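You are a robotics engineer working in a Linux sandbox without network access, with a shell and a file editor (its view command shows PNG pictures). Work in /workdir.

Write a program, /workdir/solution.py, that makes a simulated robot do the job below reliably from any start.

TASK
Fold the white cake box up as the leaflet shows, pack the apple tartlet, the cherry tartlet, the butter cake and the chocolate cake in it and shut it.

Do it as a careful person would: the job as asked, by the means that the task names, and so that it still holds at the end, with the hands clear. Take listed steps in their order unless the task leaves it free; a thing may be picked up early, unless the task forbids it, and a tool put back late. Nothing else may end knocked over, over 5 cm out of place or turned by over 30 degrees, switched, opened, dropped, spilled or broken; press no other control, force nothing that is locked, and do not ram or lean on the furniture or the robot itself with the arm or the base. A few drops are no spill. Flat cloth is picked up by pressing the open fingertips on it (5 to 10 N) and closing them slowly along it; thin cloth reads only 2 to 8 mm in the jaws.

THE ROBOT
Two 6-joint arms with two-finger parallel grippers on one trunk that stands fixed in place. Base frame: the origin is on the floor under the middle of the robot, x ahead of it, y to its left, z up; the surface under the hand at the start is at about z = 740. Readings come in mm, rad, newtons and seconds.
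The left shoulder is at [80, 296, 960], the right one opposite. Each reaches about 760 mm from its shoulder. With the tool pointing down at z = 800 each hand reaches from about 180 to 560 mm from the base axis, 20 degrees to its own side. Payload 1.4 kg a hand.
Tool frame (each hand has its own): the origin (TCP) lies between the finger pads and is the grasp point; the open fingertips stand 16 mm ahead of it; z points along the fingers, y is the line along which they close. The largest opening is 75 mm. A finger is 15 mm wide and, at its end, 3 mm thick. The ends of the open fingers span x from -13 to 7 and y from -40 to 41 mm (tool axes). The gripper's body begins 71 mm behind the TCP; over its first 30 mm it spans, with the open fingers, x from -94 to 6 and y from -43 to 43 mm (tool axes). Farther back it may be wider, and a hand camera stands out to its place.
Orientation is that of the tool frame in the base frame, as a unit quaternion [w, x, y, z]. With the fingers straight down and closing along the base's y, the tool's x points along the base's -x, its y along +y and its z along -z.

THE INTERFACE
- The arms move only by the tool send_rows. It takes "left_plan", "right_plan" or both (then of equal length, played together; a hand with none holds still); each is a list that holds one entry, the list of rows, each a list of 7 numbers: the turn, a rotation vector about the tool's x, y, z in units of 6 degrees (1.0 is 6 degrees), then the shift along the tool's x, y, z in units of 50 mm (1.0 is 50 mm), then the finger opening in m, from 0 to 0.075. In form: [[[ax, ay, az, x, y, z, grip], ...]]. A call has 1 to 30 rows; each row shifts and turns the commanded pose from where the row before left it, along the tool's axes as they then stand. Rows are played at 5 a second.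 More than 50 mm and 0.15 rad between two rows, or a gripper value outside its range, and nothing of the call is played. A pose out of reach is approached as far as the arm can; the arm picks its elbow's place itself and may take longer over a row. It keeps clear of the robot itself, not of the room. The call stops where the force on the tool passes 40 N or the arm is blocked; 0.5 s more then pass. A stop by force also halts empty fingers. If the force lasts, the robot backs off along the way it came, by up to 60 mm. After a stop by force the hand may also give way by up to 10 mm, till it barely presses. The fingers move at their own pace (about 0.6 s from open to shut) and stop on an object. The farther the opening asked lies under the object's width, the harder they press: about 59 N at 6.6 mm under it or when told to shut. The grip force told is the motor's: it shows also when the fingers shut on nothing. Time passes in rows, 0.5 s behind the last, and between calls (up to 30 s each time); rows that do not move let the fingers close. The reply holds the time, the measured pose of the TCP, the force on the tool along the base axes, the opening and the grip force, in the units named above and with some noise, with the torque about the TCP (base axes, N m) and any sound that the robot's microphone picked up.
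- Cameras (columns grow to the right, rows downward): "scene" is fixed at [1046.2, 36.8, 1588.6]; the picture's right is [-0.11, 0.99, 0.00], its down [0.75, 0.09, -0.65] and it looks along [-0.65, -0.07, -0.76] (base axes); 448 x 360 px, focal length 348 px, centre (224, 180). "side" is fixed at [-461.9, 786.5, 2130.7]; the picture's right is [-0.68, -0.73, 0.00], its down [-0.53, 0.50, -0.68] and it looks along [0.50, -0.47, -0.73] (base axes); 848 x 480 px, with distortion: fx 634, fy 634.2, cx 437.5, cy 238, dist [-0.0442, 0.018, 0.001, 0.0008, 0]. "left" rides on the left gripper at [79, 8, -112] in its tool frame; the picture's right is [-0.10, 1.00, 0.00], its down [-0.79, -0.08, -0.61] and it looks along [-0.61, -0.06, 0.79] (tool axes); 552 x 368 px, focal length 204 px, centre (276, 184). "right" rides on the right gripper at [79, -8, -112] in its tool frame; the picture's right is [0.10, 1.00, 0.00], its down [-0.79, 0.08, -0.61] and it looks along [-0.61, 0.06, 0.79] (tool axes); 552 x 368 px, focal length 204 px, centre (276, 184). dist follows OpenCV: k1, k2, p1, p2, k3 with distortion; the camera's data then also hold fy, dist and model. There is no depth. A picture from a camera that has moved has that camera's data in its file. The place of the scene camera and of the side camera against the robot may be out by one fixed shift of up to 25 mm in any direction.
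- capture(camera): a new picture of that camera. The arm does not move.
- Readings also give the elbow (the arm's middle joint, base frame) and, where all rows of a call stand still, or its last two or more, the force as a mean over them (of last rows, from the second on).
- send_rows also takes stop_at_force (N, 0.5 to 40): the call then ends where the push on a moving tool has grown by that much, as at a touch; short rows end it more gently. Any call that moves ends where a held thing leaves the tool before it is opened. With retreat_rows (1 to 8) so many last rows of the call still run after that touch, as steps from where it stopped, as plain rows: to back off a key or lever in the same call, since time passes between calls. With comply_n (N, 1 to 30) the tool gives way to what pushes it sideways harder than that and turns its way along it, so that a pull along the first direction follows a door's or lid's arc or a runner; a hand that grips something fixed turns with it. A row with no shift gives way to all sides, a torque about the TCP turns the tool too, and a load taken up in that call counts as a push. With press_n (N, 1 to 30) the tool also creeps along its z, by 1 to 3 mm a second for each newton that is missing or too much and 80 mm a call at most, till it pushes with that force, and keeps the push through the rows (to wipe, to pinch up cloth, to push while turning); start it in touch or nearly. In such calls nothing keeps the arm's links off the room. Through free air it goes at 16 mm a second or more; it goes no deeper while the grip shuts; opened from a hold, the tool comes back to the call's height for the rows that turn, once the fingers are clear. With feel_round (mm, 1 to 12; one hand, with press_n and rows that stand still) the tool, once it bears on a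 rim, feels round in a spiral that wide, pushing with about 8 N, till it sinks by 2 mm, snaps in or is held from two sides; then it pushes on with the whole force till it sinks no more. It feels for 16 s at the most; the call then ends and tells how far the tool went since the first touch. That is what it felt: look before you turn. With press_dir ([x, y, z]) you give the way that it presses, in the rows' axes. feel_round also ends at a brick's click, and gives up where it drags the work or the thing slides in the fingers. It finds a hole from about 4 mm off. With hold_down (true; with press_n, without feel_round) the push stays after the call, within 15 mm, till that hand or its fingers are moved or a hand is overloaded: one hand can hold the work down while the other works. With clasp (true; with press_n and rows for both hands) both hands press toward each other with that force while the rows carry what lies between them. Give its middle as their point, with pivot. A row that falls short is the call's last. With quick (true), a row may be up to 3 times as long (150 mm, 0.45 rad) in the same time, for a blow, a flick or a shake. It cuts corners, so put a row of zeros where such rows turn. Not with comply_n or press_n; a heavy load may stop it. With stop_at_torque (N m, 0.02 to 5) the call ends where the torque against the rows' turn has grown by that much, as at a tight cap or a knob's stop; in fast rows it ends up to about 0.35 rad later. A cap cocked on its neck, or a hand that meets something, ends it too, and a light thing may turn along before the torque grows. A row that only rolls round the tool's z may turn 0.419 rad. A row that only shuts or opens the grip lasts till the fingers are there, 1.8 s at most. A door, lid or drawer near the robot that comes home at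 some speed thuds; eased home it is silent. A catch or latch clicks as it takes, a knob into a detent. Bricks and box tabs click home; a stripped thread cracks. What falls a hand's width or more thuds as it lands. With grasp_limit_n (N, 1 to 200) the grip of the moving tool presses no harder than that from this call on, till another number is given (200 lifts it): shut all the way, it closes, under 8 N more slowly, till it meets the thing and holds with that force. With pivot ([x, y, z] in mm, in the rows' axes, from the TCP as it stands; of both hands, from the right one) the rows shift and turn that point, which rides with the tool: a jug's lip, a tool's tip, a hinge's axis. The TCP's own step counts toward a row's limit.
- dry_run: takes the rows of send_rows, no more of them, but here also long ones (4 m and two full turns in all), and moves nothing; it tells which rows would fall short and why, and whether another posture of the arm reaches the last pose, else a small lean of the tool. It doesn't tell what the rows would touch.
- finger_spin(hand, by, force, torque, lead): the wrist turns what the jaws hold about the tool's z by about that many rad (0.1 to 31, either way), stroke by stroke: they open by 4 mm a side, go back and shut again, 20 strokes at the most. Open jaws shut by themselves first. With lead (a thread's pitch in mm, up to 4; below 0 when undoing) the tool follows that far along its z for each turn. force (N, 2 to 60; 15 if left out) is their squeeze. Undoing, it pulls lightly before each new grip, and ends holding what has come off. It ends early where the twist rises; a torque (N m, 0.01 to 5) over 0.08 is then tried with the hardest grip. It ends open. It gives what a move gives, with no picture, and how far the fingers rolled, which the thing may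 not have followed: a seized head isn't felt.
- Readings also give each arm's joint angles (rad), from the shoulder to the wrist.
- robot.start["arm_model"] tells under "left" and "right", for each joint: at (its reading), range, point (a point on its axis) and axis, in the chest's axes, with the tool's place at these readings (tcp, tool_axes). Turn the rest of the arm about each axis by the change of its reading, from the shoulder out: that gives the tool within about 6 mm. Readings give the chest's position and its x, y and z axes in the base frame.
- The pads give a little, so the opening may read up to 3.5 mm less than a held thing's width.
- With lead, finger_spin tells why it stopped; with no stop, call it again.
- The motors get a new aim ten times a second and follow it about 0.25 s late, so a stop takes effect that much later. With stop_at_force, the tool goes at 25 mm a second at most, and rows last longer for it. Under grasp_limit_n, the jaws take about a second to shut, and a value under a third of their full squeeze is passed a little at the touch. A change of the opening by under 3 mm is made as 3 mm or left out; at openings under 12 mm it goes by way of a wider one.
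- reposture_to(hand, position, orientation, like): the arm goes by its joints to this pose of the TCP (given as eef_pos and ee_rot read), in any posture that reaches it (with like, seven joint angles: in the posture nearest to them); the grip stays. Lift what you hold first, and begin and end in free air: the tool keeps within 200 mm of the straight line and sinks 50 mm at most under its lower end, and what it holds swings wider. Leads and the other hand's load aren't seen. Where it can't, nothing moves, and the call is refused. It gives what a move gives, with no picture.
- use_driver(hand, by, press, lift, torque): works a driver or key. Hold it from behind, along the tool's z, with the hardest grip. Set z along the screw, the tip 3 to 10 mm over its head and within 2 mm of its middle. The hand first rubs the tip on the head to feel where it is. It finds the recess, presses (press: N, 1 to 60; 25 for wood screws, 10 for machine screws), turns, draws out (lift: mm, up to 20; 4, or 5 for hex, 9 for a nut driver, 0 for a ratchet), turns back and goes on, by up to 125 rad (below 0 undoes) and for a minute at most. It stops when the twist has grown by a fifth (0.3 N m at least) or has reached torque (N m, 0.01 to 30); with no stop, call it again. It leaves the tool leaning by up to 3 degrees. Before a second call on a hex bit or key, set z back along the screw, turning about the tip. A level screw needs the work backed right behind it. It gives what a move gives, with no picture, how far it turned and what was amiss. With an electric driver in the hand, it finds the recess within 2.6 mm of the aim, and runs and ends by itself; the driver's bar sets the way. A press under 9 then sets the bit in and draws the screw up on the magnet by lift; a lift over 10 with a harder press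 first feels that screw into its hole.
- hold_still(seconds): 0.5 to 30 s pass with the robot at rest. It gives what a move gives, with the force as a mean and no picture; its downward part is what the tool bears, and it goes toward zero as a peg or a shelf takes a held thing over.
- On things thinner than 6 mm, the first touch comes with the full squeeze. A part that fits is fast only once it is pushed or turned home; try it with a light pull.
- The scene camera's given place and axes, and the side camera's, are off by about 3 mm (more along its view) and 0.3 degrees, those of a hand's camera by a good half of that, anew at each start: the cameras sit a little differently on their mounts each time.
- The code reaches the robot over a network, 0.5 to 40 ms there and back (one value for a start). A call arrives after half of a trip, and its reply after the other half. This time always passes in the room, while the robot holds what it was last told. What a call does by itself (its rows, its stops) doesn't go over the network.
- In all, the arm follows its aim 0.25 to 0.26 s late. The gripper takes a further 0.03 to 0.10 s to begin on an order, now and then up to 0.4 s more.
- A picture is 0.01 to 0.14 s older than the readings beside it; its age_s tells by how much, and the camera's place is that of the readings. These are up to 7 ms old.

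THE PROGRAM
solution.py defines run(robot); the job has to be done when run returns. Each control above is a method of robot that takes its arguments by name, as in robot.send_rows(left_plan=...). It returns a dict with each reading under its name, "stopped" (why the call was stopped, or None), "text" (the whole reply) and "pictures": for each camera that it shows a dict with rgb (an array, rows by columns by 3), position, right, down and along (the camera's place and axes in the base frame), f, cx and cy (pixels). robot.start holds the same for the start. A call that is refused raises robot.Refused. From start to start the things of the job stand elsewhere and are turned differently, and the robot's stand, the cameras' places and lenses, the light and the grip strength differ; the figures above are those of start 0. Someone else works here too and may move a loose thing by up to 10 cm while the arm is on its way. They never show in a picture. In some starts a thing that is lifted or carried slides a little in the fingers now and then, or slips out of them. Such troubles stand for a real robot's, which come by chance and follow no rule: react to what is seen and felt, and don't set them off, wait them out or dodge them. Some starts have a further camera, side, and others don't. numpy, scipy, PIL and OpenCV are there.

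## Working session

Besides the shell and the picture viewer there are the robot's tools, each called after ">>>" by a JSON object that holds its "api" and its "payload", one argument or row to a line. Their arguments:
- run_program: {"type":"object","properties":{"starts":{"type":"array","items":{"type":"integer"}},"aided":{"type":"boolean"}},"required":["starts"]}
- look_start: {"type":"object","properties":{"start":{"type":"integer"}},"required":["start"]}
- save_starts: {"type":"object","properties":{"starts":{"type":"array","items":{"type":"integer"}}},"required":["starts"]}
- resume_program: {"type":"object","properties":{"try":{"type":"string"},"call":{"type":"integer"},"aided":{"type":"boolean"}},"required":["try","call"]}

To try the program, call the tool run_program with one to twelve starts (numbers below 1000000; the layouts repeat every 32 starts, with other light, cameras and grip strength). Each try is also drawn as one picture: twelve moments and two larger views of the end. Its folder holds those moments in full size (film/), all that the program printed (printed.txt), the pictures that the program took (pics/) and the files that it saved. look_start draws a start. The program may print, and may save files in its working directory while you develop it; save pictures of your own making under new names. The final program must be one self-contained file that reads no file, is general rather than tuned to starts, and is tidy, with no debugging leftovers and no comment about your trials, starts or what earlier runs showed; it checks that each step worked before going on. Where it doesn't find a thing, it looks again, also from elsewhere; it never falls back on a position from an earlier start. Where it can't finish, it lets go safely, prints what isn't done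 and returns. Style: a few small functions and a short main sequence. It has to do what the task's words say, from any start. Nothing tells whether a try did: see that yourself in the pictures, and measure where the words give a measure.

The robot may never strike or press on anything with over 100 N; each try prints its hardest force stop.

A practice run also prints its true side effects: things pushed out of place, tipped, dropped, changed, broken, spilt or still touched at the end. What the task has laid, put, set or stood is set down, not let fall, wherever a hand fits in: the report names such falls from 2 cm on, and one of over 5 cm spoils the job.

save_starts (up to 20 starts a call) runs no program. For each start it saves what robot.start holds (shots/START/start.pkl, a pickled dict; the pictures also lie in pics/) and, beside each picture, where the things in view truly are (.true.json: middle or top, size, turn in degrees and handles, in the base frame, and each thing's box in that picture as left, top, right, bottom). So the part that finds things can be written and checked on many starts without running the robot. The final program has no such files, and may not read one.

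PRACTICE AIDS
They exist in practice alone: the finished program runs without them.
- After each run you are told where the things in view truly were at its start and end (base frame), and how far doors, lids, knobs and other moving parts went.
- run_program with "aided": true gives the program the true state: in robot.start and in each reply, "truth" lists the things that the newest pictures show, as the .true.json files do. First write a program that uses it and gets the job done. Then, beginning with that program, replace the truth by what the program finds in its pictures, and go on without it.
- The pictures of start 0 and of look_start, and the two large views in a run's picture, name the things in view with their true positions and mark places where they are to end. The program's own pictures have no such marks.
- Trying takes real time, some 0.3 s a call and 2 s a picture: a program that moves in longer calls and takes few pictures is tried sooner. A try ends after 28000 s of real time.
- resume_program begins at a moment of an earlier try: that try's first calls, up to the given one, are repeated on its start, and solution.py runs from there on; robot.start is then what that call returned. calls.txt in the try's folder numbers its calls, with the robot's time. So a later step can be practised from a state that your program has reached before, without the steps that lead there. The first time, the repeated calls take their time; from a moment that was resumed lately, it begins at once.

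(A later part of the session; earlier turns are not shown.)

```bash
cd /workdir; cat src/a_geo.py src/b_box.py src/c_arm.py
```

```text
import collections
import contextlib
import functools
import itertools
import re

import cv2
import numpy as np
from scipy.sparse.csgraph import dijkstra
from scipy.spatial import KDTree
from scipy.spatial.distance import cdist

# Lengths are in mm, angles in degrees (joints: rad), forces in N. Poses are 4 x 4 matrices;
# the arm's kinematics and the distances also take stacks of them.
TABLE = 740.0
X, Y, Z = EYE = np.eye(3)
DOWN = np.diag([-1.0, 1, -1])
TIP = np.array([1.0, 0, 16])


class Trouble(Exception):
    """A step did not work out."""


def rot(v):
    return cv2.Rodrigues(np.asarray(v, float))[0]


def rotvec(R):
    return cv2.Rodrigues(np.ascontiguousarray(R))[0].ravel()


def turn(axis, degrees):
    return rot(np.radians(degrees) * np.asarray(axis, float))


def pose(p, R=EYE):
    T = np.eye(4)
    T[:3, :3], T[:3, 3] = R, p
    return T


def on_table(x, y, yaw=0):
    return pose([x, y, TABLE], turn(Z, yaw))


def swing(point, axis, degrees):
    """The motion that turns about an axis through a point."""
    R = turn(axis, degrees)
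    return pose((EYE - R) @ point, R)


def inv(T):
    return pose(-T[:3, :3].T @ T[:3, 3], T[:3, :3].T)


def apply(T, points):
    return np.asarray(points) @ T[:3, :3].T + T[:3, 3]


def nudge(T, v):
    return T @ pose(v[:3], rot(np.radians(v[3:6])))


def gap(A, B):
    """The nudge that takes pose A to pose B."""
    D = inv(A) @ B
    return np.r_[D[:3, 3], np.degrees(rotvec(D[:3, :3]))]


def line(A, B, step=15.0, angle=5.0):
    d = gap(A, B)
    n = int(max(np.linalg.norm(d[:3]) / step, np.linalg.norm(d[3:]) / angle)) + 1
    return [nudge(A, d * (k + 1) / n) for k in range(n)]


def square(M):
    u, _, vt = np.linalg.svd(np.array(M, float))
    return u @ vt


def unit(v):
    return np.asarray(v, float) / np.linalg.norm(v)


def wrap(degrees):
    return (degrees + 180) % 360 - 180


def tool_at(place, R, tip=TIP):
    """The tool's pose with orientation R and its point tip at the place given."""
    return pose(np.asarray(place, float) - R @ tip, R)


def backed(T, by):
    return T @ pose([0, 0, -by])


def block(T, low, high):
    """An obstacle: the cuboid between two corners in the frame T."""
    low, high = np.array(low, float), np.array(high, float)
    return np.c_[inv(T @ pose((low + high) / 2))[:3], (high - low) / 2]


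def moved(T, balls):
    """Balls (x, y, z, radius) taken along by a pose."""
    return balls @ np.swapaxes(T * np.c_[np.ones((4, 3)), [0, 0, 0, 1]], -1, -2) + T[..., None, :, 3] * [1, 1, 1, 0]


def room(balls, blocks):
    """Least distance between balls and blocks."""
    blocks, balls = np.float32(blocks).reshape(-1, 3, 5), np.float32(balls)
    x, y, z = (np.abs(balls[..., :3] @ blocks[:, k, :3].T + blocks[:, k, 3]) - blocks[:, k, 4] for k in range(3))
    deep = np.maximum(np.maximum(x, y), z)
    far = np.sqrt(sum(np.maximum(d, 0) ** 2 for d in (x, y, z))) + np.minimum(deep, 0)
    return (far - balls[..., 3:]).min((-1, -2), initial=1e3)


def apart(balls, others):
    """Least distance between two sets of balls."""
    far = cdist(balls[..., :3].reshape(-1, 3), others[:, :3]) - others[:, 3]
    return (far.min(1, initial=1e3).reshape(balls.shape[:-1]) - balls[..., 3]).min(-1)


def screwed(twist, angles):
    """The turns by these angles (rad) about the axis of a twist matrix."""
    angles = np.asarray(angles)[..., None, None]
    return np.eye(twist.shape[-1]) + np.sin(angles) * twist + (1 - np.cos(angles)) * (twist @ twist)
# The blank in its own frame: origin under the middle of the floor, x to the right side, y to the lid.
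def mirrored(half):
    return half + [(-x, y) for x, y in half[::-1]]


def blank():
    """Each panel's parent, a point and the axis of its crease, and its outline."""
    panels = {
        'floor': (None, None, None, mirrored([(86.5, -74), (86.5, 74)])),
        'front': ('floor', -74 * Y, -X, mirrored([(86.5, -121), (86.5, -74)])),
        'top': ('front', -121 * Y, -X, mirrored([(83.5, -128), (83.5, -121)])),
        'inner': ('top', -128 * Y, -X, mirrored([(30, -171.5), (31, -174.5), (64, -174.5), (65, -171.5), (81.3, -171.5), (83.7, -128)])),
        'back': ('floor', 74 * Y, X, mirrored([(86.5, 74), (86.5, 120.7)])),
        'lid': ('back', 120.7 * Y, X, mirrored([(83, 120.7), (83, 259)])),
        'flap': ('lid', 259 * Y, X, mirrored([(77.5, 259), (66, 297.5)])),
    }
    for hand, s in SIGN.items():
        side = hand + ' side'
        for name, parent, point, axis, outline in (
            (side, 'floor', s * 86.5 * X, -s * Y, [(86.5, -70.7), (134, -70.7), (134, 70.7), (86.5, 70.7)]),
            (hand + ' front ear', side, -70.7 * Y, -X, [(88.5, -129.5), (122, -129.5), (132, -111), (132, -70.7), (88.5, -70.7)]),
            (hand + ' back ear', side, 70.7 * Y, X, [(89, 70.7), (132, 70.7), (132, 105), (122, 124), (89, 124)]),
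            (hand + ' wing', 'lid', s * 82 * X, -s * Y, [(82, 124.5), (98, 133.5), (111, 150), (121.5, 170), (121.5, 237), (82, 252)]),
        ):
            panels[name] = parent, point, axis, [(s * x, y) for x, y in outline][::s]
    return panels


SIGN = {'right': 1, 'left': -1}
OPPOSITE = {'right': 'left', 'left': 'right'}
PANELS = blank()
SIDES, WINGS = ([f'{hand} {kind}' for hand in SIGN] for kind in ('side', 'wing'))
SLOTS = [[(s * 47.5 + a, -67 + b) for a, b in ((-18.3, -2.2), (-18.3, 2.2), (18.3, 2.2), (18.3, -2.2))] for s in (1, -1)]
SKIN = 1.5
MOVES = 'dx', 'dy', 'lift', 'spin', 'roll', 'pitch'


def panel_poses(box, state):
    """A state holds the creases' angles, and how the floor is moved from its place: dx, dy, lift, spin, roll (right end up), pitch (back end up)."""
    dx, dy, lift, spin, roll, pitch = (state.get(key, 0) for key in MOVES)
    poses = {'floor': box @ pose([dx, dy, lift + SKIN], turn(Z, spin)) @ swing(-86.5 * np.sign(roll) * X, -Y, roll) @ swing(-74 * np.sign(pitch) * Y, X, pitch)}
    for name, (parent, point, axis, _) in PANELS.items():
        if parent:
            poses[name] = poses[parent] @ swing(point, axis, state.get(name, 0))
    return poses


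def sweep(*stops, step=5.0):
    """The states on the way through the stops; each stop names only what changes."""
    states = [stops[0]]
    for stop in stops[1:]:
        last = states[-1]
        change = {key: stop[key] - last.get(key, 0) for key in stop}
        n = int(max(abs(by) / (3 if key in MOVES[:3] else 1) for key, by in change.items()) / step) + 1
        states += [{**last, **{key: stop[key] - by * (n - 1 - k) / n for key, by in change.items()}} for k in range(n)]
    return states


def bricks():
    """The panels as blocks in the flat blank. A wing tapers, so it takes three."""
    for name, (_, point, _, outline) in PANELS.items():
        s = np.sign(outline[0][0])
        for corners in [[(s * 82, a), (s * x, b)] for x, a, b in ((94, 127, 250), (107, 138, 245), (121.5, 160, 240))] if 'wing' in name else [outline]:
            yield name, block(np.eye(4), [*np.min(corners, 0), -SKIN], [*np.max(corners, 0), SKIN])


BRICK_NAMES, BRICKS = (np.array(column) for column in zip(*bricks()))


def panel_blocks(box, angles):
    poses = {name: inv(T) for name, T in panel_poses(box, angles).items()}
    return np.dstack([BRICKS[:, :, :4] @ [poses[name] for name in BRICK_NAMES], BRICKS[:, :, 4]])


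def finger_balls():
    balls = []
    for h, thick in ((1, 2.2), (8, 3.7), (16, 5.4), (25, 7.3), (35, 9.5), (47, 15), (60, 23), (72, 28)):
        for x in np.linspace(6 - thick / 2, min(-4 - h, 30 - 1.6 * h) + thick / 2, 2 + h // 14):
            balls += [(x, s * thick / 2, 16 - h, thick / 2) for s in (1, -1)]
    return np.array(balls)


FINGERS = finger_balls()
HAND = np.array([(79, 0, -112, 24), (42, 0, -115, 12), (12, 0, -115, 12), (-44, -38, -125, 27), (-44, 38, -125, 27), (-44, 0, -140, 34)]
                + [(x, y, -82, 17) for x in (-78, -44, -10) for y in (-28, 0, 28)], float)
JAWS = np.array([(x, s * y, z, 12) for s in (1, -1) for x, y, z in ((-86, 52, -56), (-45, 52, -42), (-4, 56, -52), (-5, 44, 8))], float)
# The links' balls: how far along the link from its joint, how far out from it, radius.
LINKS = {3: np.array([(70, 0, 34), (60, 70, 34), (83, 72, 34), (0, 0, 48)]),
         2: np.array([(213, 11, 39), (156, 27, 33), (100, 35, 38), (28, 44, 79)]),
         1: np.array([(along, 0, 42) for along in (200, 150, 100, 50, 0)])}
NO_LOAD = np.zeros((0, 4))
STAND = [block(np.eye(4), (-90, -430, 790), (165, 430, 851)), block(np.eye(4), (-120, -80, 0), (60, 80, 1600))]


class Arm:
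    """One arm: its kinematics, how far it truly is from its readings, and the rows that steer it."""

    # The unknown errors: joint offsets, sag per N m, play of the wrist, gain of two joints, base pose,
    # camera mount, and what is left over at a single picture.
    SPREAD = np.r_[1, 1.5, 1.5, 2.5, 2.5, 4, 0.07, 0.1, 0.3, 0.4, 0.3, 1.0, 0.5, 4, 4, 4, 0.6, 1, 0.3, np.repeat([1.7, 0.2, 0.9, 0.2], 3)]
    TYPICAL = np.r_[np.zeros(6), 0.03, 0.05, 0.5, 0.5, 0.25, np.zeros(20)]
    STIFFNESS = np.array([80, 80, 80, 10, 10, 10])
    MASS = np.array([0, 1.5, 1.0, 0.47, 0.37, 0.55])
    FRICTION = np.radians([0.18, 0.7, 0.5, 0.33, 0.38, 0.42])
    DROOP = np.radians([0, 0.3, -0.3, 0, 0, 0])

    def __init__(self, start, name):
        model = start['arm_model'][name]
        self.name = name
        self.used = [i for i, a in enumerate(model['axis']) if np.any(a)]
        chest = pose(start['chest position'], square(start['chest axes']).T)
        self.at, self.range, point, axis = (np.array(model[k], float)[self.used] for k in ('at', 'range', 'point', 'axis'))
        self.point, self.axis = apply(chest, point), np.array([chest[:3, :3] @ unit(a) for a in axis])
        self.point[4] = self.point[5] + self.axis[5] * (self.axis[5] @ (self.point[4] - self.point[5]))
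        self.tool = chest @ pose(model['tcp'], square(model['tool_axes']).T)
        self.twist = np.array([np.r_[np.c_[np.cross(EYE, a), np.cross(p, a)], np.zeros((1, 4))] for p, a in zip(self.point, self.axis)])
        self.shells = {joint: np.c_[self.point[joint] + link[:, :2] @ [along, np.cross(along, self.axis[joint])], link[:, 2]]
                       for joint, link in LINKS.items() for along in [unit(self.point[joint + 1] - self.point[joint])]}
        self.errors = self.TYPICAL.copy()
        self.hear(start)
        self.rebase()
        self.grip, self.load = self.width, NO_LOAD

    def links(self, q):
        """How each link has moved from where the model has it."""
        return list(itertools.accumulate(np.moveaxis(screwed(self.twist, q - self.at), -3, 0), np.matmul))

    def chain(self, q):
        """The tool's pose as it is read."""
        return self.links(q)[5] @ self.tool

    def solve(self, T):
        """The joint angles for a pose, not checked against their ranges."""
        (across, bend, roll), hats = self.axis[[1, 4, 5]], self.twist[:, :3, :3]
        out, M = hats[1] @ Z, T @ inv(self.tool)
        flat = lambda v: v @ out + 1j * v[..., 2]
        wrist = M[..., :3, :] @ np.r_[self.point[4], 1] - self.point[0]
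        yaw = np.arctan2(wrist @ across, wrist @ out) * self.axis[0, 2]
        back = screwed(hats[0], -yaw)
        R = back @ M[..., :3, :3]
        tilt = (np.arccos(roll @ across) - np.arccos(np.clip(R @ roll @ across, -1, 1))) * np.sign(hats[4] @ roll @ across)
        pitch = np.angle(flat(screwed(hats[4], tilt) @ roll) / flat(R @ roll))
        rest = screwed(hats[4], -tilt) @ screwed(hats[1], -pitch) @ R @ bend
        spin = np.arctan2(rest @ hats[4].T @ roll, rest @ bend)
        shoulder, upper, fore, last = flat(np.diff(self.point[:5], axis=0))
        reach = flat((back @ wrist[..., None])[..., 0]) - shoulder - last * np.exp(-1j * pitch)
        fold = np.arccos(np.clip((abs(reach) ** 2 - abs(upper) ** 2 - abs(fore) ** 2) / (2 * abs(upper * fore)), -1, 1)) + np.angle(fore / upper)
        lift = np.angle((upper + fore * np.exp(-1j * fold)) / reach)
        return np.angle(np.exp(1j * (self.at + np.stack([yaw, lift, fold, pitch - lift - fold, tilt, spin], -1))))

    def slack(self, q):
        """Degrees left to the nearest joint limit or to a stretched elbow."""
        return np.degrees(np.minimum(np.minimum(q - self.range[:, 0], self.range[:, 1] - q).min(-1), q[..., 2] - 0.45))

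    def levers(self, q, masses, way):
        """The torque on each joint, in N m, of forces along one direction at points (x, y, z, 1) times their size that ride on the links."""
        links = np.stack(self.links(q), -3)
        beyond = np.flip(np.cumsum(np.flip(links @ masses[..., None], -3), -3), -3)
        R, local = links[..., :3, :3], beyond[..., :3, :] - links[..., :3, 3:] * beyond[..., 3:, :]
        speeds = self.twist[:, :3, :3] @ (np.swapaxes(R, -1, -2) @ local) + self.twist[:, :3, 3:] * beyond[..., 3:, :]
        return ((R @ speeds)[..., 0] @ np.asarray(way)[..., None])[..., 0] / 1000

    def bend(self, q, x):
        """How far the joints truly are from their readings q, given the errors x."""
        middles = np.r_[(self.point[:-1] + self.point[1:]) / 2, [apply(self.tool, [-40, 0, -100])]]
        load = self.levers(q, self.MASS[:, None] * np.c_[middles, np.ones(6)], -9.81 * Z)
        d = x[:6] + np.r_[0, x[6:10], 0] * load + np.r_[x[11], 0, 0, 0, x[12], 0] * (q - [0.5, 0, 0, 0, 1.57, 0])
        d[..., 3] += x[10] * np.tanh(load[..., 3] / 0.05)
        return np.radians(d)

    def base(self, x):
        return nudge(pose(self.point[0]), x[13:19]) @ pose(-self.point[0])

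    def true(self, q=None, x=None):
        """Where the tool truly is at the readings q."""
        q, x = self.q if q is None else q, self.errors if x is None else x
        return nudge(self.base(x) @ self.chain(q + self.bend(q, x)), x[25:31])

    def joints(self, T):
        """The readings at which the tool truly is at T."""
        x = self.errors
        real = self.solve(inv(self.base(x)) @ T @ inv(nudge(np.eye(4), x[25:31])))
        return real - self.bend(real, x)

    def balls(self, q, width, T=None):
        """As balls: the fingers with their load, the hand, the links, and all with the room that the robot keeps for open fingers."""
        T, links = self.true(q) if T is None else T, self.links(q)
        fingers = np.r_[FINGERS + np.outer(np.sign(FINGERS[:, 1]), [0, width / 2, 0, 0]), self.load]
        hand, rest = moved(T, HAND), np.concatenate([moved(links[joint], shell) for joint, shell in self.shells.items()], -2)
        return moved(T, fingers), hand, rest, np.concatenate([moved(T, JAWS), hand, rest], -2)

    def leaning(self, place, lean, yaw, way=0):
        """The orientation for fingers at a place, turned by yaw, that lean toward the arm's base or by way beside it."""
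        away = np.degrees(np.arctan2(*(place - self.point[0])[1::-1]))
        return turn(turn(Z, away + way) @ Y, -lean) @ turn(Z, away + yaw) @ DOWN

    def hear(self, reply):
        w, *v = reply[self.name + '_ee_rot']
        self.read = pose(reply[self.name + '_eef_pos'], rot(2 * np.arctan2(np.linalg.norm(v), w) * unit(v)))
        self.q = (np.array(reply[self.name + '_joint angles'])[self.used] + self.solve(self.read)) / 2
        self.width, self.force = reply[self.name + '_width'], np.array(reply[self.name + '_force'])

    def rebase(self):
        self.sent, self.aim, self.beyond, self.lead = self.read, self.q, self.q, np.zeros(6)

    def settle(self):
        """In free air: if the joints are not where they were sent, work out again what the robot was last told."""
        astray = np.any(np.abs(self.q - self.aim) > 2 * self.FRICTION + 0.006)
        if astray:
            self.sent = self.chain(self.q + self.lead * self.FRICTION - self.DROOP)
        return astray

    def give(self, q, push):
        """How far the joints must be sent beyond q for the tips to push as asked."""
        return self.levers(q, np.outer(np.arange(6) == 5, [*apply(self.tool, TIP), 1]), push) / self.STIFFNESS

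    def lag(self, way):
        """The push along a direction that the tips lack to reach their aim."""
        give = self.give(self.q, way)
        return (give * self.STIFFNESS) @ (self.aim - self.q) / (give ** 2 @ self.STIFFNESS)

    def strength(self, q, way):
        """The hardest push along a direction for which the robot does not yet take the arm for blocked."""
        give = self.give(q, way)
        change = self.chain(q + give) - self.chain(q)
        return np.min([0.17 / np.abs(give).max(-1), 135 / np.linalg.norm(change[..., 3], axis=-1), 0.4 / np.linalg.norm(change[..., :3], axis=(-1, -2))], 0)

    def row(self, q, grip, push):
        """The row that takes the joints to q. It leads them by what friction holds back and by the push."""
        q = np.clip(q, *self.range.T)
        self.lead = np.clip(self.lead + (q - self.aim) / 0.006, -1, 1)
        self.aim, self.beyond, self.grip = q, q + self.give(q, push), grip
        d = gap(self.sent, self.chain(np.clip(self.beyond + self.lead * self.FRICTION - self.DROOP, *self.range.T)))
        d /= max(1, np.linalg.norm(d[:3]) / 49, np.linalg.norm(d[3:]) / 8.5)
        self.sent = nudge(self.sent, d)
        return [*map(float, d[3:] / 6), *map(float, d[:3] / 50), float(np.clip(grip, 0, 75) / 1000)]
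```

```bash
cd /workdir; cat src/d_vis.py src/e_rig.py
```

```text
def rim(outline, step=4.0):
    """Points along an outline, and its direction at each."""
    corners = np.c_[outline, np.zeros(len(outline))]
    sides = [(a, b, int(np.linalg.norm(b - a) / step)) for a, b in zip(corners, np.roll(corners, -1, 0))]
    return np.array([(a + (b - a) * (k + 0.5) / n, unit(b - a)) for a, b, n in sides for k in range(n)]).swapaxes(0, 1)


RIMS = {name: rim(panel[3]) for name, panel in PANELS.items()}
RIMS['floor'] = np.hstack([RIMS['floor'], *map(rim, SLOTS)])
CAKE_HEIGHT, CELL = 18.0, 4.0
GRID = np.stack(np.meshgrid(np.arange(0, 1100, CELL), np.arange(-760, 760, CELL), [TABLE]), -1)[:, :, 0]


def blueness(rgb):
    return np.log((rgb[..., 2] + 8) / (rgb[..., 0] + 8))


def sample(image, uv, border=cv2.BORDER_REPLICATE):
    return cv2.remap(image, *np.moveaxis(uv, -1, 0).astype(np.float32), cv2.INTER_LINEAR, borderMode=border)


def grown(mask, by):
    """The mask grown by so many pixels, or shrunk if that is below 0."""
    disc = cv2.getStructuringElement(cv2.MORPH_ELLIPSE, (2 * abs(by) + 1,) * 2)
    return (cv2.dilate if by > 0 else cv2.erode)(mask.astype(np.uint8), disc) > 0


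def draw(shape, panels):
    """A mask of polygons, each given as rings in pixels."""
    mask = np.zeros(shape, np.uint8)
    for rings in panels:
        cv2.fillPoly(mask, [np.int32(8 * np.clip(ring, -2e4, 2e4)) for ring in rings], 1, shift=3)
    return mask


def faces(box, state):
    """Both faces and the middle of every panel, as rings of corners."""
    return [[apply(T, np.c_[ring, np.full(len(ring), z)]) for ring in [PANELS[name][3]] + SLOTS * (name == 'floor')]
            for name, T in panel_poses(box, state).items() for z in (-SKIN, 0, SKIN)]


class View:
    """A picture with its camera's pose, sorted by colour into the blue table, the white card, and warm-coloured things."""

    def __init__(self, pic):
        self.pose = pose(pic['position'], square([pic['right'], pic['down'], pic['along']]).T)
        self.focus, self.centre = pic['f'], np.array([pic['cx'], pic['cy']]) - 0.5
        self.rgb = cv2.GaussianBlur(pic['rgb'].astype(np.float32), (0, 0), 0.7)
        self.shape, blue = self.rgb.shape[:2], blueness(self.rgb)
        table = np.median(np.r_[0.4, blue[(blue > 0.2) & (self.rgb[..., 2] > 70)]])
        white = np.median(np.r_[0, blue[(np.abs(blue) < 0.22) & (self.rgb.min(2) > 120)]])
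        self.table, self.warm = (blue > 0.55 * table + 0.45 * white) & (self.rgb[..., 2] > 60), (blue < table - 0.66) & (self.rgb[..., 0] > 70)
        card = (blue < 0.37 * table + 0.63 * white) & (blue > table - 0.75) & (self.rgb.min(2) > 75)
        self.evidence = 1.0 * grown(card, -2) - grown(self.table, -2)

    def pixels(self, points, camera=None):
        """Where points lie in the picture, for the camera's own pose or another."""
        d = apply(inv(self.pose if camera is None else camera), points)
        return self.focus * d[..., :2] / np.maximum(d[..., 2:], 5.0) + self.centre

    def at(self, layer, points=GRID):
        """A layer of the picture as seen at points in the room; 0 outside the picture."""
        return sample(layer.astype(np.float32), np.clip(self.pixels(points), -9, 9e3), cv2.BORDER_CONSTANT)

    def silhouette(self, box, state, camera=None):
        return draw(self.shape, [[self.pixels(ring, camera) for ring in rings] for rings in faces(box, state)])

    def belies(self, camera, state):
        """Whether the bare table runs on unbroken across the box's outline, for a camera at that pose in the box's frame."""
        poses, bare = panel_poses(inv(camera), state), 0
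        for name, P, out in self.outline(camera, state):
            across = self.pixels(apply(poses[name], P), np.eye(4))[:, None] + out[:, None] * np.arange(-7, 6)[:, None]
            even = np.ptp(np.log(sample(self.rgb, across) + 8), axis=1).max(1) < 0.2
            bare += np.sum(even & (sample(np.float32(self.table), across).min(1) > 0.5))
        return bare > 9

    def telling(self, box, state, loose, camera):
        """How well a picture from that pose would show the loose panels move."""
        shapes = ([self.silhouette(box, {**state, name: state.get(name, 0) + by}, camera) for by in (-4, 4)] for name in loose)
        return np.mean([np.sqrt(np.sum(a != b)) for a, b in shapes])

    def search(self, place, state, within):
        """The places within a distance of this one where the box's shape fits the picture best, the best first."""
        evidence, eye, found = self.at(self.evidence), self.pose[:3, 3], []
        cast = lambda P: (eye + (P - eye) * (eye[2] - TABLE) / np.maximum(eye[2] - P[:, 2:], 20))[:, :2]
        for yaw in range(-180, 180, 4):
            shape = draw((201, 201), [[(cast(ring) - place[:2]) / CELL + 100 for ring in rings] for rings in faces(on_table(*place[:2], yaw), state)[1::3]]) > 0
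            inner, outer = shape & ~grown(shape, -6), grown(shape, 4) & ~shape
            fit = cv2.filter2D(evidence, -1, sum(k * part / (1 + part.sum()) for k, part in ((1, shape), (1, inner), (-2, outer))), borderType=cv2.BORDER_CONSTANT)
            fit -= 9 * (np.linalg.norm(GRID[..., :2] - place[:2], axis=-1) > within)
            found.append((fit.max(), *GRID.reshape(-1, 3)[fit.argmax(), :2], yaw))
        peaks = [f for k, f in enumerate(found) if f[0] >= max(found[(k + d) % len(found)][0] for d in range(-5, 6))]
        yield from (np.array(f[1:]) for f in sorted(peaks, reverse=True)[:2])

    def cakes(self, around):
        """The warm-coloured cylinders of a cake's size whose tops are near a point and at its height: how sure they are, how much green they have, and their places."""
        steps = np.arange(-100, 101) * 1.5
        grid, near = around + np.stack(np.meshgrid(steps, steps, [0]), -1)[:, :, 0], steps[80:121] + 1j * steps[80:121, None]
        ring, disc = np.exp(2j * np.angle(near) - (np.abs(near) - 24.5) ** 2 / 4), np.abs(near) < 21
        over = lambda layer, kernel: cv2.filter2D(np.float32(layer), -1, kernel, borderType=cv2.BORDER_CONSTANT)

        def edged(depth, arc):
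            light = np.log(self.at(self.rgb, grid - depth * Z) + 12)
            slope = (cv2.Sobel(light, -1, 1, 0) + 1j * cv2.Sobel(light, -1, 0, 1)) ** 2
            edge = slope.sum(2) / (np.abs(slope).sum(2) + 0.3)
            return sum(over(part(edge), part(arc) / np.abs(arc).sum()) for part in (np.real, np.imag))

        foot = ring * (np.real(near * complex(*(self.pose[:2, 3] - around[:2])).conjugate()) >= 0)
        fit, rgb = 0.68 * edged(0, ring) + 0.32 * edged(CAKE_HEIGHT, foot), self.at(self.rgb, grid)
        warm, green = (over(layer, disc / disc.sum()) for layer in (rgb[..., 0] > 1.2 * rgb[..., 2], rgb[..., 1]))
        peaks = (fit > 0.36) & (warm > 0.6) & (fit == cv2.dilate(fit, np.ones((25, 25))))
        return list(zip(fit[peaks], green[peaks], grid[peaks]))

    def outline(self, camera, state):
        """The points of the panels' rims that lie on the box's silhouette: panel, places in it, outward directions in the picture."""
        mask, found = 255 * self.silhouette(np.eye(4), state, camera), []
        for (name, T), face in itertools.product(panel_poses(np.eye(4), state).items(), (SKIN * Z, -SKIN * Z)):
            (P, along), C = RIMS[name], inv(T) @ camera
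            uv, ahead, inward, behind = (self.pixels(P + face + d, C) for d in (0, along, np.cross(Z, along), -2 * face))
            out = (ahead - uv)[:, ::-1] * (1, -1) / (np.linalg.norm(ahead - uv, axis=1)[:, None] + 1e-9)
            out *= np.sign(np.sum(out * (uv - inward), 1))[:, None]
            ok = (apply(inv(C), P)[:, 2] > 30) & np.all((uv > 4) & (uv + 5 < self.shape[::-1]), 1) & (np.sum(out * (uv - behind), 1) >= 0)
            ok &= sample(mask, (uv + 2.2 * out)[None])[0] < 60
            if ok.any():
                found.append((name, P[ok] + face, out[ok]))
        return found

    def edges(self, uv, out, reach):
        """How far out from each point the best step from card to table lies, and whether there is one."""
        steps = np.arange(-reach - 3, reach + 3.01, 0.5)
        rgb = sample(self.rgb, uv[:, None] + out[:, None] * steps[:, None])
        inner, outer, slope = rgb[:, :-12], rgb[:, 12:], rgb[:, 5:-7, 0] - rgb[:, 7:-5, 0]
        ok = (blueness(outer) - blueness(inner) > 0.15) & (inner[..., 0] > np.maximum(1.15 * outer[..., 0], 60))
        ok &= (outer[..., 2] > 0.25 * inner[..., 2]) & (inner[..., 2] > 0.75 * inner[..., 0])
        score = ok * slope * (1 - 0.5 * (steps[6:-6] / reach) ** 2)
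        i, k = np.arange(len(uv)), np.clip(score.argmax(1), 1, score.shape[1] - 2)
        a, b, c = (slope[i, k + d] for d in (-1, 0, 1))
        return steps[6 + k] + np.clip(0.25 * (a - c) / np.minimum(a - 2 * b + c, -1e-3), -0.5, 0.5), score[i, k] > 6

    def fit(self, camera, cover, state, free, reaches):
        """Lay the model's outline on the picture's. Given are the camera's pose in the box's frame with its covariance, and
        the spreads of the angles to be measured. Returns the camera's nudge, its covariance, the new state and spreads, or None."""
        prior = np.diag(np.r_[np.zeros(6), 1 / np.square(list(free.values()))])
        prior[:6, :6] = np.linalg.inv(cover)
        guess = lambda x: (nudge(camera, x), {**state, **{name: state.get(name, 0) + by for name, by in zip(free, x[6:])}})

        def where(x):
            C, angles = guess(x)
            poses = panel_poses(inv(C), angles)
            return self.pixels(np.vstack([apply(poses[name], P) for name, P, _ in points]), np.eye(4))

        x = np.zeros(len(prior))
        for reach in reaches:
            points = self.outline(*guess(x))
            if not points:
                return None
            out, uv, dx = np.vstack([p[2] for p in points]), where(x), 0 * x
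            off, seen = self.edges(uv, out, reach)
            J = np.stack([np.sum((where(x + 0.05 * e) - uv) * out, 1) / 0.05 for e in np.eye(len(x))], 1)
            for k in range(8):
                weight = 0.5 * seen / (1 + ((off - J @ dx) / max(0.6, reach / (2 + k))) ** 2)
                H = (J.T * weight) @ J + prior
                dx = np.linalg.solve(H, (J.T * weight) @ off - prior @ x)
            x = x + dx
        good = np.sum(seen & (np.abs(off - J @ dx) < 1.2))
        self.stats = good, seen.sum(), len(seen)
        if good >= max(30, 0.7 * seen.sum(), 0.15 * len(seen)):
            cover = np.linalg.inv(H)
            return x[:6], cover[:6, :6], guess(x)[1], dict(zip(free, np.sqrt(np.diag(cover)[6:]).clip(1.2)))


def likeliest(views, box, state, loose):
    """The state with the loose panels at the angles that explain the pictures best, and how well. Panels that hang together are varied together."""
    worth = lambda s: sum(view.evidence[view.silhouette(box, s) > 0].sum() - 3 * sum(abs(s.get(n, 0) - state.get(n, 0)) for n in loose) for view in views)
    best = state
    for names, step in [(pair, 10) for pair in zip(loose, loose[1:])] + [([name], 3) for name in loose]:
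        best = max([best] + [{**best, **dict(zip(names, angles))} for angles in itertools.product(*(range(-40 * ('ear' in name), 111, step) for name in names))], key=worth)
    return best, worth(best)
NO_PUSH = np.zeros(3)
TOP = block(np.eye(4), (100, -2000, 600), (2000, 2000, TABLE))
AMPLE = 20.0
NEAR, FAR = (12, 8, 5, 3, 3), (24, 16, 10, 6, 4, 3)


class Rig:
    """Both arms, what is known of the box and of the things round it, and moves that keep clear of them."""

    def __init__(self, robot):
        self.robot = robot
        self.arms = [Arm(robot.start, name) for name in SIGN]
        self.place, self.angles, self.doubt = np.array([420.0, 0, 0]), {}, {}
        self.eyes = {arm: self.view(arm, robot.start) for arm in self.arms}
        self.table, self.tall, self.low = None, [], []
        self.cover = np.diag(np.r_[99, 99, 30, Arm.SPREAD, Arm.SPREAD] ** 2)
        self.holder, self.clicks, self.tries, self.lost = None, 0, 0, True
        self.random = np.random.default_rng(0)

    @property
    def box(self):
        return on_table(*self.place)

    def other(self, arm):
        return self.arms[arm is self.arms[0]]

    def inland(self, point):
        """How far a point is in from the table's edge."""
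        return cv2.pointPolygonTest(self.table, point[:2], True)

    def scene(self, without=(), box=None, **angles):
        """The box's panels as blocks, with some creases at other angles."""
        blocks = panel_blocks(self.box if box is None else box, {**self.angles, **angles})
        return blocks, blocks[[name not in without for name in BRICK_NAMES]]

    def margin(self, arm, q, width, scene, others=NO_LOAD, T=None):
        """How freely the arm stands at q, in mm; below 0 it cannot stand there."""
        fingers, hand, links, hull = arm.balls(q, width, T)
        things = [*STAND, *self.tall, *self.low]
        own = np.linalg.norm(hand[..., None, :3] - links[..., None, 4:, :3], axis=-1) - hand[..., 3:] - links[..., None, 4:, 3]
        return np.min([2.5 * arm.slack(q), room(hull[..., len(JAWS):, :], [TOP, *things, *scene[0]]) - 5, room(fingers, things) - 3,
                       4 * room(fingers, scene[1]), 4 * ((fingers[..., 2] - fingers[..., 3]).min(-1) - TABLE + 7),
                       own.min((-1, -2)) + 10, room(hull, STAND) - 10, apart(hull, others) - 15], 0)

    def body(self, arm, q=None):
        """The balls of an arm, both where it stands and where it is sent, or else at q."""
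        return arm.balls(np.array([arm.aim, arm.beyond] if q is None else q), 0)[3].reshape(-1, 4)

    def swept(self, option):
        """The balls of an option's arm at all its stations: where they are, and where they are sent to make their push."""
        arm, _, stations = option[:3]
        qs = arm.joints(np.array([station[0] for station in stations]))
        sent = [q + arm.give(q, station[3]) if station[3:] else q for q, station in zip(qs, stations)]
        return self.body(arm, np.array([qs, sent])).reshape(2, -1, 4)

    def ranked(self, options, others=NO_LOAD, least=0):
        """Those options (arm, cost, [(pose, opening, scene, perhaps a push)], details) that have the least margin asked, with their scores, the best first.
        After failed tries the scores are partly drawn by lot, so that another way gets its turn."""
        options, groups = list(options), collections.defaultdict(list)
        margins = np.full(len(options), AMPLE)
        for k, (arm, _, stations, *_) in enumerate(options):
            for T, width, scene, *push in stations[-1:] + stations[:-1]:
                groups[arm, width, id(scene)].append((k, T, push[0] if push else NO_PUSH, scene))
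        for (arm, width, _), group in groups.items():
            if alive := [member[:3] for member in group if margins[member[0]] >= least]:
                ks, T, pushes = map(np.array, zip(*alive))
                q = arm.joints(T)
                margin = 2.5 * arm.slack(q)
                if (within := margin >= least).any():
                    margin[within] = self.margin(arm, q[within], width, group[0][3], others, T[within])
                if (within := (margin >= least) & pushes.any(1)).any():
                    sent = arm.balls(q[within] + arm.give(q[within], pushes[within]), 0)[3]
                    margin[within] = np.minimum(margin[within], 3 * (room(sent, STAND) - 14))
                np.minimum.at(margins, ks, margin)
        return sorted(((margin - option[1] - 4 * self.tries * self.random.random(), option) for margin, option in zip(margins, options) if margin >= least), key=lambda pair: -pair[0])

    def hear(self, reply):
        self.clicks += str(reply.get('heard')).count('click')
        for arm in self.arms:
            arm.hear(reply)

    def wait(self, seconds):
        self.hear(self.robot.hold_still(seconds=seconds))

    def play(self, plans, **options):
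        """Run each arm in plans through its steps (joint angles, opening, push); tell whether all were played."""
        while all(plans.values()):
            sent, rows = {arm: [(arm.sent, arm.aim)] for arm in plans}, {arm: [] for arm in plans}
            for arm, steps in plans.items():
                for step in steps[:30]:
                    rows[arm].append(arm.row(*step))
                    sent[arm].append((arm.sent, arm.aim))
            self.reply = self.robot.send_rows(**{arm.name + '_plan': [rows[arm]] for arm in plans}, **options)
            self.hear(self.reply)
            short = re.search(r'row (\d+).*short by ([\d.]+) mm', ' '.join(str(self.reply[key]) for key in self.reply if 'out of reach' in key))
            done = 30
            if self.reply['stopped']:
                log('STOP', self.reply['stopped'])
                for arm in plans:
                    arm.rebase()
                slid = re.search(r'row (\d+).*left the tool', self.reply['stopped'])
                if slid and len(arm.load):
                    arm.load = NO_LOAD
                    return False
                if not slid:
                    return False
                done = int(slid[1]) - 1
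            elif short:
                log('SHORT', short[0])
                for arm in plans:
                    (before, arm.aim), (after, _) = sent[arm][int(short[1]) - 1:][:2]
                    step = gap(before, after)
                    arm.sent = nudge(before, step * max(0, 1 - float(short[2]) / (np.linalg.norm(step[:3]) + 0.1)))
                return False
            plans = {arm: steps[done:] for arm, steps in plans.items()}
        return True

    def together(self, moves, **options):
        """Move each arm in moves through its (poses, openings, pushes)."""
        plans = {arm: list(zip(arm.joints(np.array(poses)), np.broadcast_to(arm.grip if grip is None else grip, len(poses)), np.broadcast_to(push, (len(poses), 3))))
                 for arm, (poses, grip, push) in moves.items()}
        if not self.play(plans, **options):
            raise Trouble('an arm was stopped')

    def move(self, arm, poses, grip=None, push=NO_PUSH, **options):
        self.together({arm: (poses, grip, push)}, **options)

    def go(self, arm, T, grip=None, push=NO_PUSH, step=15.0, **options):
        self.move(arm, line(arm.true(arm.aim), T, step), grip, push, **options)

    def route(self, arm, goal, width):
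        """Joint angles along a free way to the goal: straight if possible, else by way of higher places."""
        scene, others, ends = self.scene(), self.body(self.other(arm)), np.array([arm.aim, goal])
        places, leeway = arm.true(ends)[:, :3, 3], np.minimum(self.margin(arm, ends, width, scene, others), 15) - 2

        def leg(a, b):
            n = int(max(np.abs(b - a).max() / 0.12, np.abs(b - a)[:5].sum() / 0.16, np.abs(b - a)[:3].sum() / 0.075)) + 1
            return np.r_[np.linspace(a, b, n + 1)[1:], [b]]

        def via(q, reach):
            T = pose(self.random.normal([-0.2 * reach, 0, reach], reach / 3)) @ arm.true(q)
            return arm.joints(nudge(T, np.r_[0, 0, 0, self.random.normal(0, reach / 8, 3)]))

        for attempt in range(300):
            a, b = (via(q, self.random.uniform(40, 90 + attempt % 150 * 3)) for q in ends)
            stops = np.array([arm.aim, *([], [b], [a], [a, b])[min(attempt, 3)], goal])
            if arm.slack(stops[1:-1]).min(initial=9) > 3:
                qs = np.vstack([leg(*pair) for pair in zip(stops, stops[1:])])
                wanted = np.minimum((leeway + 0.2 * cdist(arm.true(qs)[:, :3, 3], places)).min(1), 2.5 * arm.slack(qs) - 0.1)
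                if np.all(self.margin(arm, qs, width, scene, others) >= np.minimum(wanted, 35 if attempt < 150 else 10)):
                    return qs
        raise Trouble(f'no free way for the {arm.name} arm')

    def travel(self, arm, T, grip=None):
        grip = arm.grip if grip is None else grip
        if not self.play({arm: [(q, grip, NO_PUSH) for q in self.route(arm, arm.joints(T), grip)]}):
            raise Trouble(f'the {arm.name} arm was stopped on its way')
        if arm.settle():
            log('RESYNC', arm.name, np.degrees(arm.q - arm.aim))
            self.play({arm: [(arm.aim, grip, NO_PUSH)] * 2})

    def park(self, arm):
        """Take an arm out of the way: once the table is charted, as far to its side as there is room."""
        homes = np.array([tool_at([270, -y * SIGN[arm.name], TABLE + 190], DOWN) for y in (300, 350, 400)[:1 if self.table is None else 3]])
        home = homes[np.argmax(np.minimum(self.margin(arm, arm.joints(homes), 75, self.scene()), AMPLE) + np.arange(len(homes)))]
        if np.abs(arm.joints(home) - arm.aim).max() > 0.05:
            self.travel(arm, home)

    def make_room(self, arm):
        """Park an arm; if the other is in its way, that one first."""
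        try:
            self.park(arm)
        except Trouble:
            self.park(self.other(arm))
            self.park(arm)

    def clear(self):
        for arm in self.arms:
            self.make_room(arm)

    def view(self, arm, reply):
        """A view from a hand's camera, placed where that truly is."""
        view = View(reply['pictures'][arm.name]); self.last = view
        view.arm, view.mount, view.pic = arm, inv(arm.read) @ view.pose, reply['pictures'][arm.name]
        arm.errors[25:] = 0
        view.pose = nudge(arm.true() @ view.mount, arm.errors[19:25])
        return view

    def snap(self, arm):
        reply = self.robot.capture(camera=arm.name)
        self.truth = reply.get('truth')
        return self.view(arm, reply)

    def expect(self, angles, doubt):
        """Take creases to stand at these angles, give or take so many degrees."""
        self.angles = {**self.angles, **angles}
        self.doubt.update(dict.fromkeys(angles, doubt))

    def match(self, view, place, drift, reaches):
        """Fit the box to a view, and learn from that where the box, its panels and the arm are. Tells whether it fitted."""
        arm, n, cover = view.arm, len(Arm.SPREAD), self.cover.copy()
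        own = np.arange(n) + 3 + n * self.arms.index(arm)
        cover[own[25:]] = cover[:, own[25:]] = 0
        cover[own[25:], own[25:]] = Arm.SPREAD[25:] ** 2
        cover[:3, :3] += np.diag(np.square([drift[0], drift[0], drift[1]]))
        camera = lambda x: inv(on_table(*x[:3])) @ nudge(arm.true(x=x[own]) @ view.mount, x[own[19:25]])
        x = np.r_[place, self.arms[0].errors, self.arms[1].errors]
        C, J = camera(x), np.zeros((6, len(x)))
        for i in (0, 1, 2, *own):
            J[:, i] = gap(C, camera(x + 0.01 * (np.arange(len(x)) == i))) / 0.01
        S = J @ cover @ J.T
        fit = view.fit(C, S, self.angles, self.doubt, reaches)
        record(self, view, C, S, self.doubt, fit)
        if not fit or view.belies(nudge(C, fit[0]), fit[2]):
            return False
        shift, spread, self.angles, self.doubt = fit
        K = cover @ J.T @ np.linalg.inv(S)
        x += K @ shift
        x += K @ gap(camera(x), nudge(C, shift))
        self.cover = cover - K @ (S - spread) @ K.T
        self.place, self.arms[0].errors, self.arms[1].errors = x[:3], x[3:3 + n], x[3 + n:]
        view.pose = self.box @ camera(x)
        return True

    def look(self, arm, drift=(0.5, 0.2)):
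        """Check the box from where the hand is. It may have moved by about so many mm and degrees."""
        view = self.snap(arm)
        if not self.match(view, self.place, drift, NEAR) and view.belies(inv(self.box) @ view.pose, self.angles) and self.tries < 4:
            raise Trouble('the box is not as expected')

    def search(self, arm, loose, earlier):
        """Find the box wherever it is in the hand's picture, and, with the earlier views, how its loose panels stand.
        A new place has to explain the pictures better than the known one."""
        view, angles, known, least = self.snap(arm), self.angles, self.table is not None, -np.inf
        self.doubt.update({name: min(8, 3 * self.doubt[name]) if earlier else 8 for name in loose})
        for place in itertools.chain([self.place] * known, view.search(self.place, angles, 170 if known else 400)):
            self.angles, worth = likeliest([*earlier, view], on_table(*place), angles, loose)
            least, drift = (worth, (5, 2)) if place is self.place else (least, (60, 15))
            if worth >= least and self.match(view, place, drift, FAR):
                return view
        self.angles = angles
```

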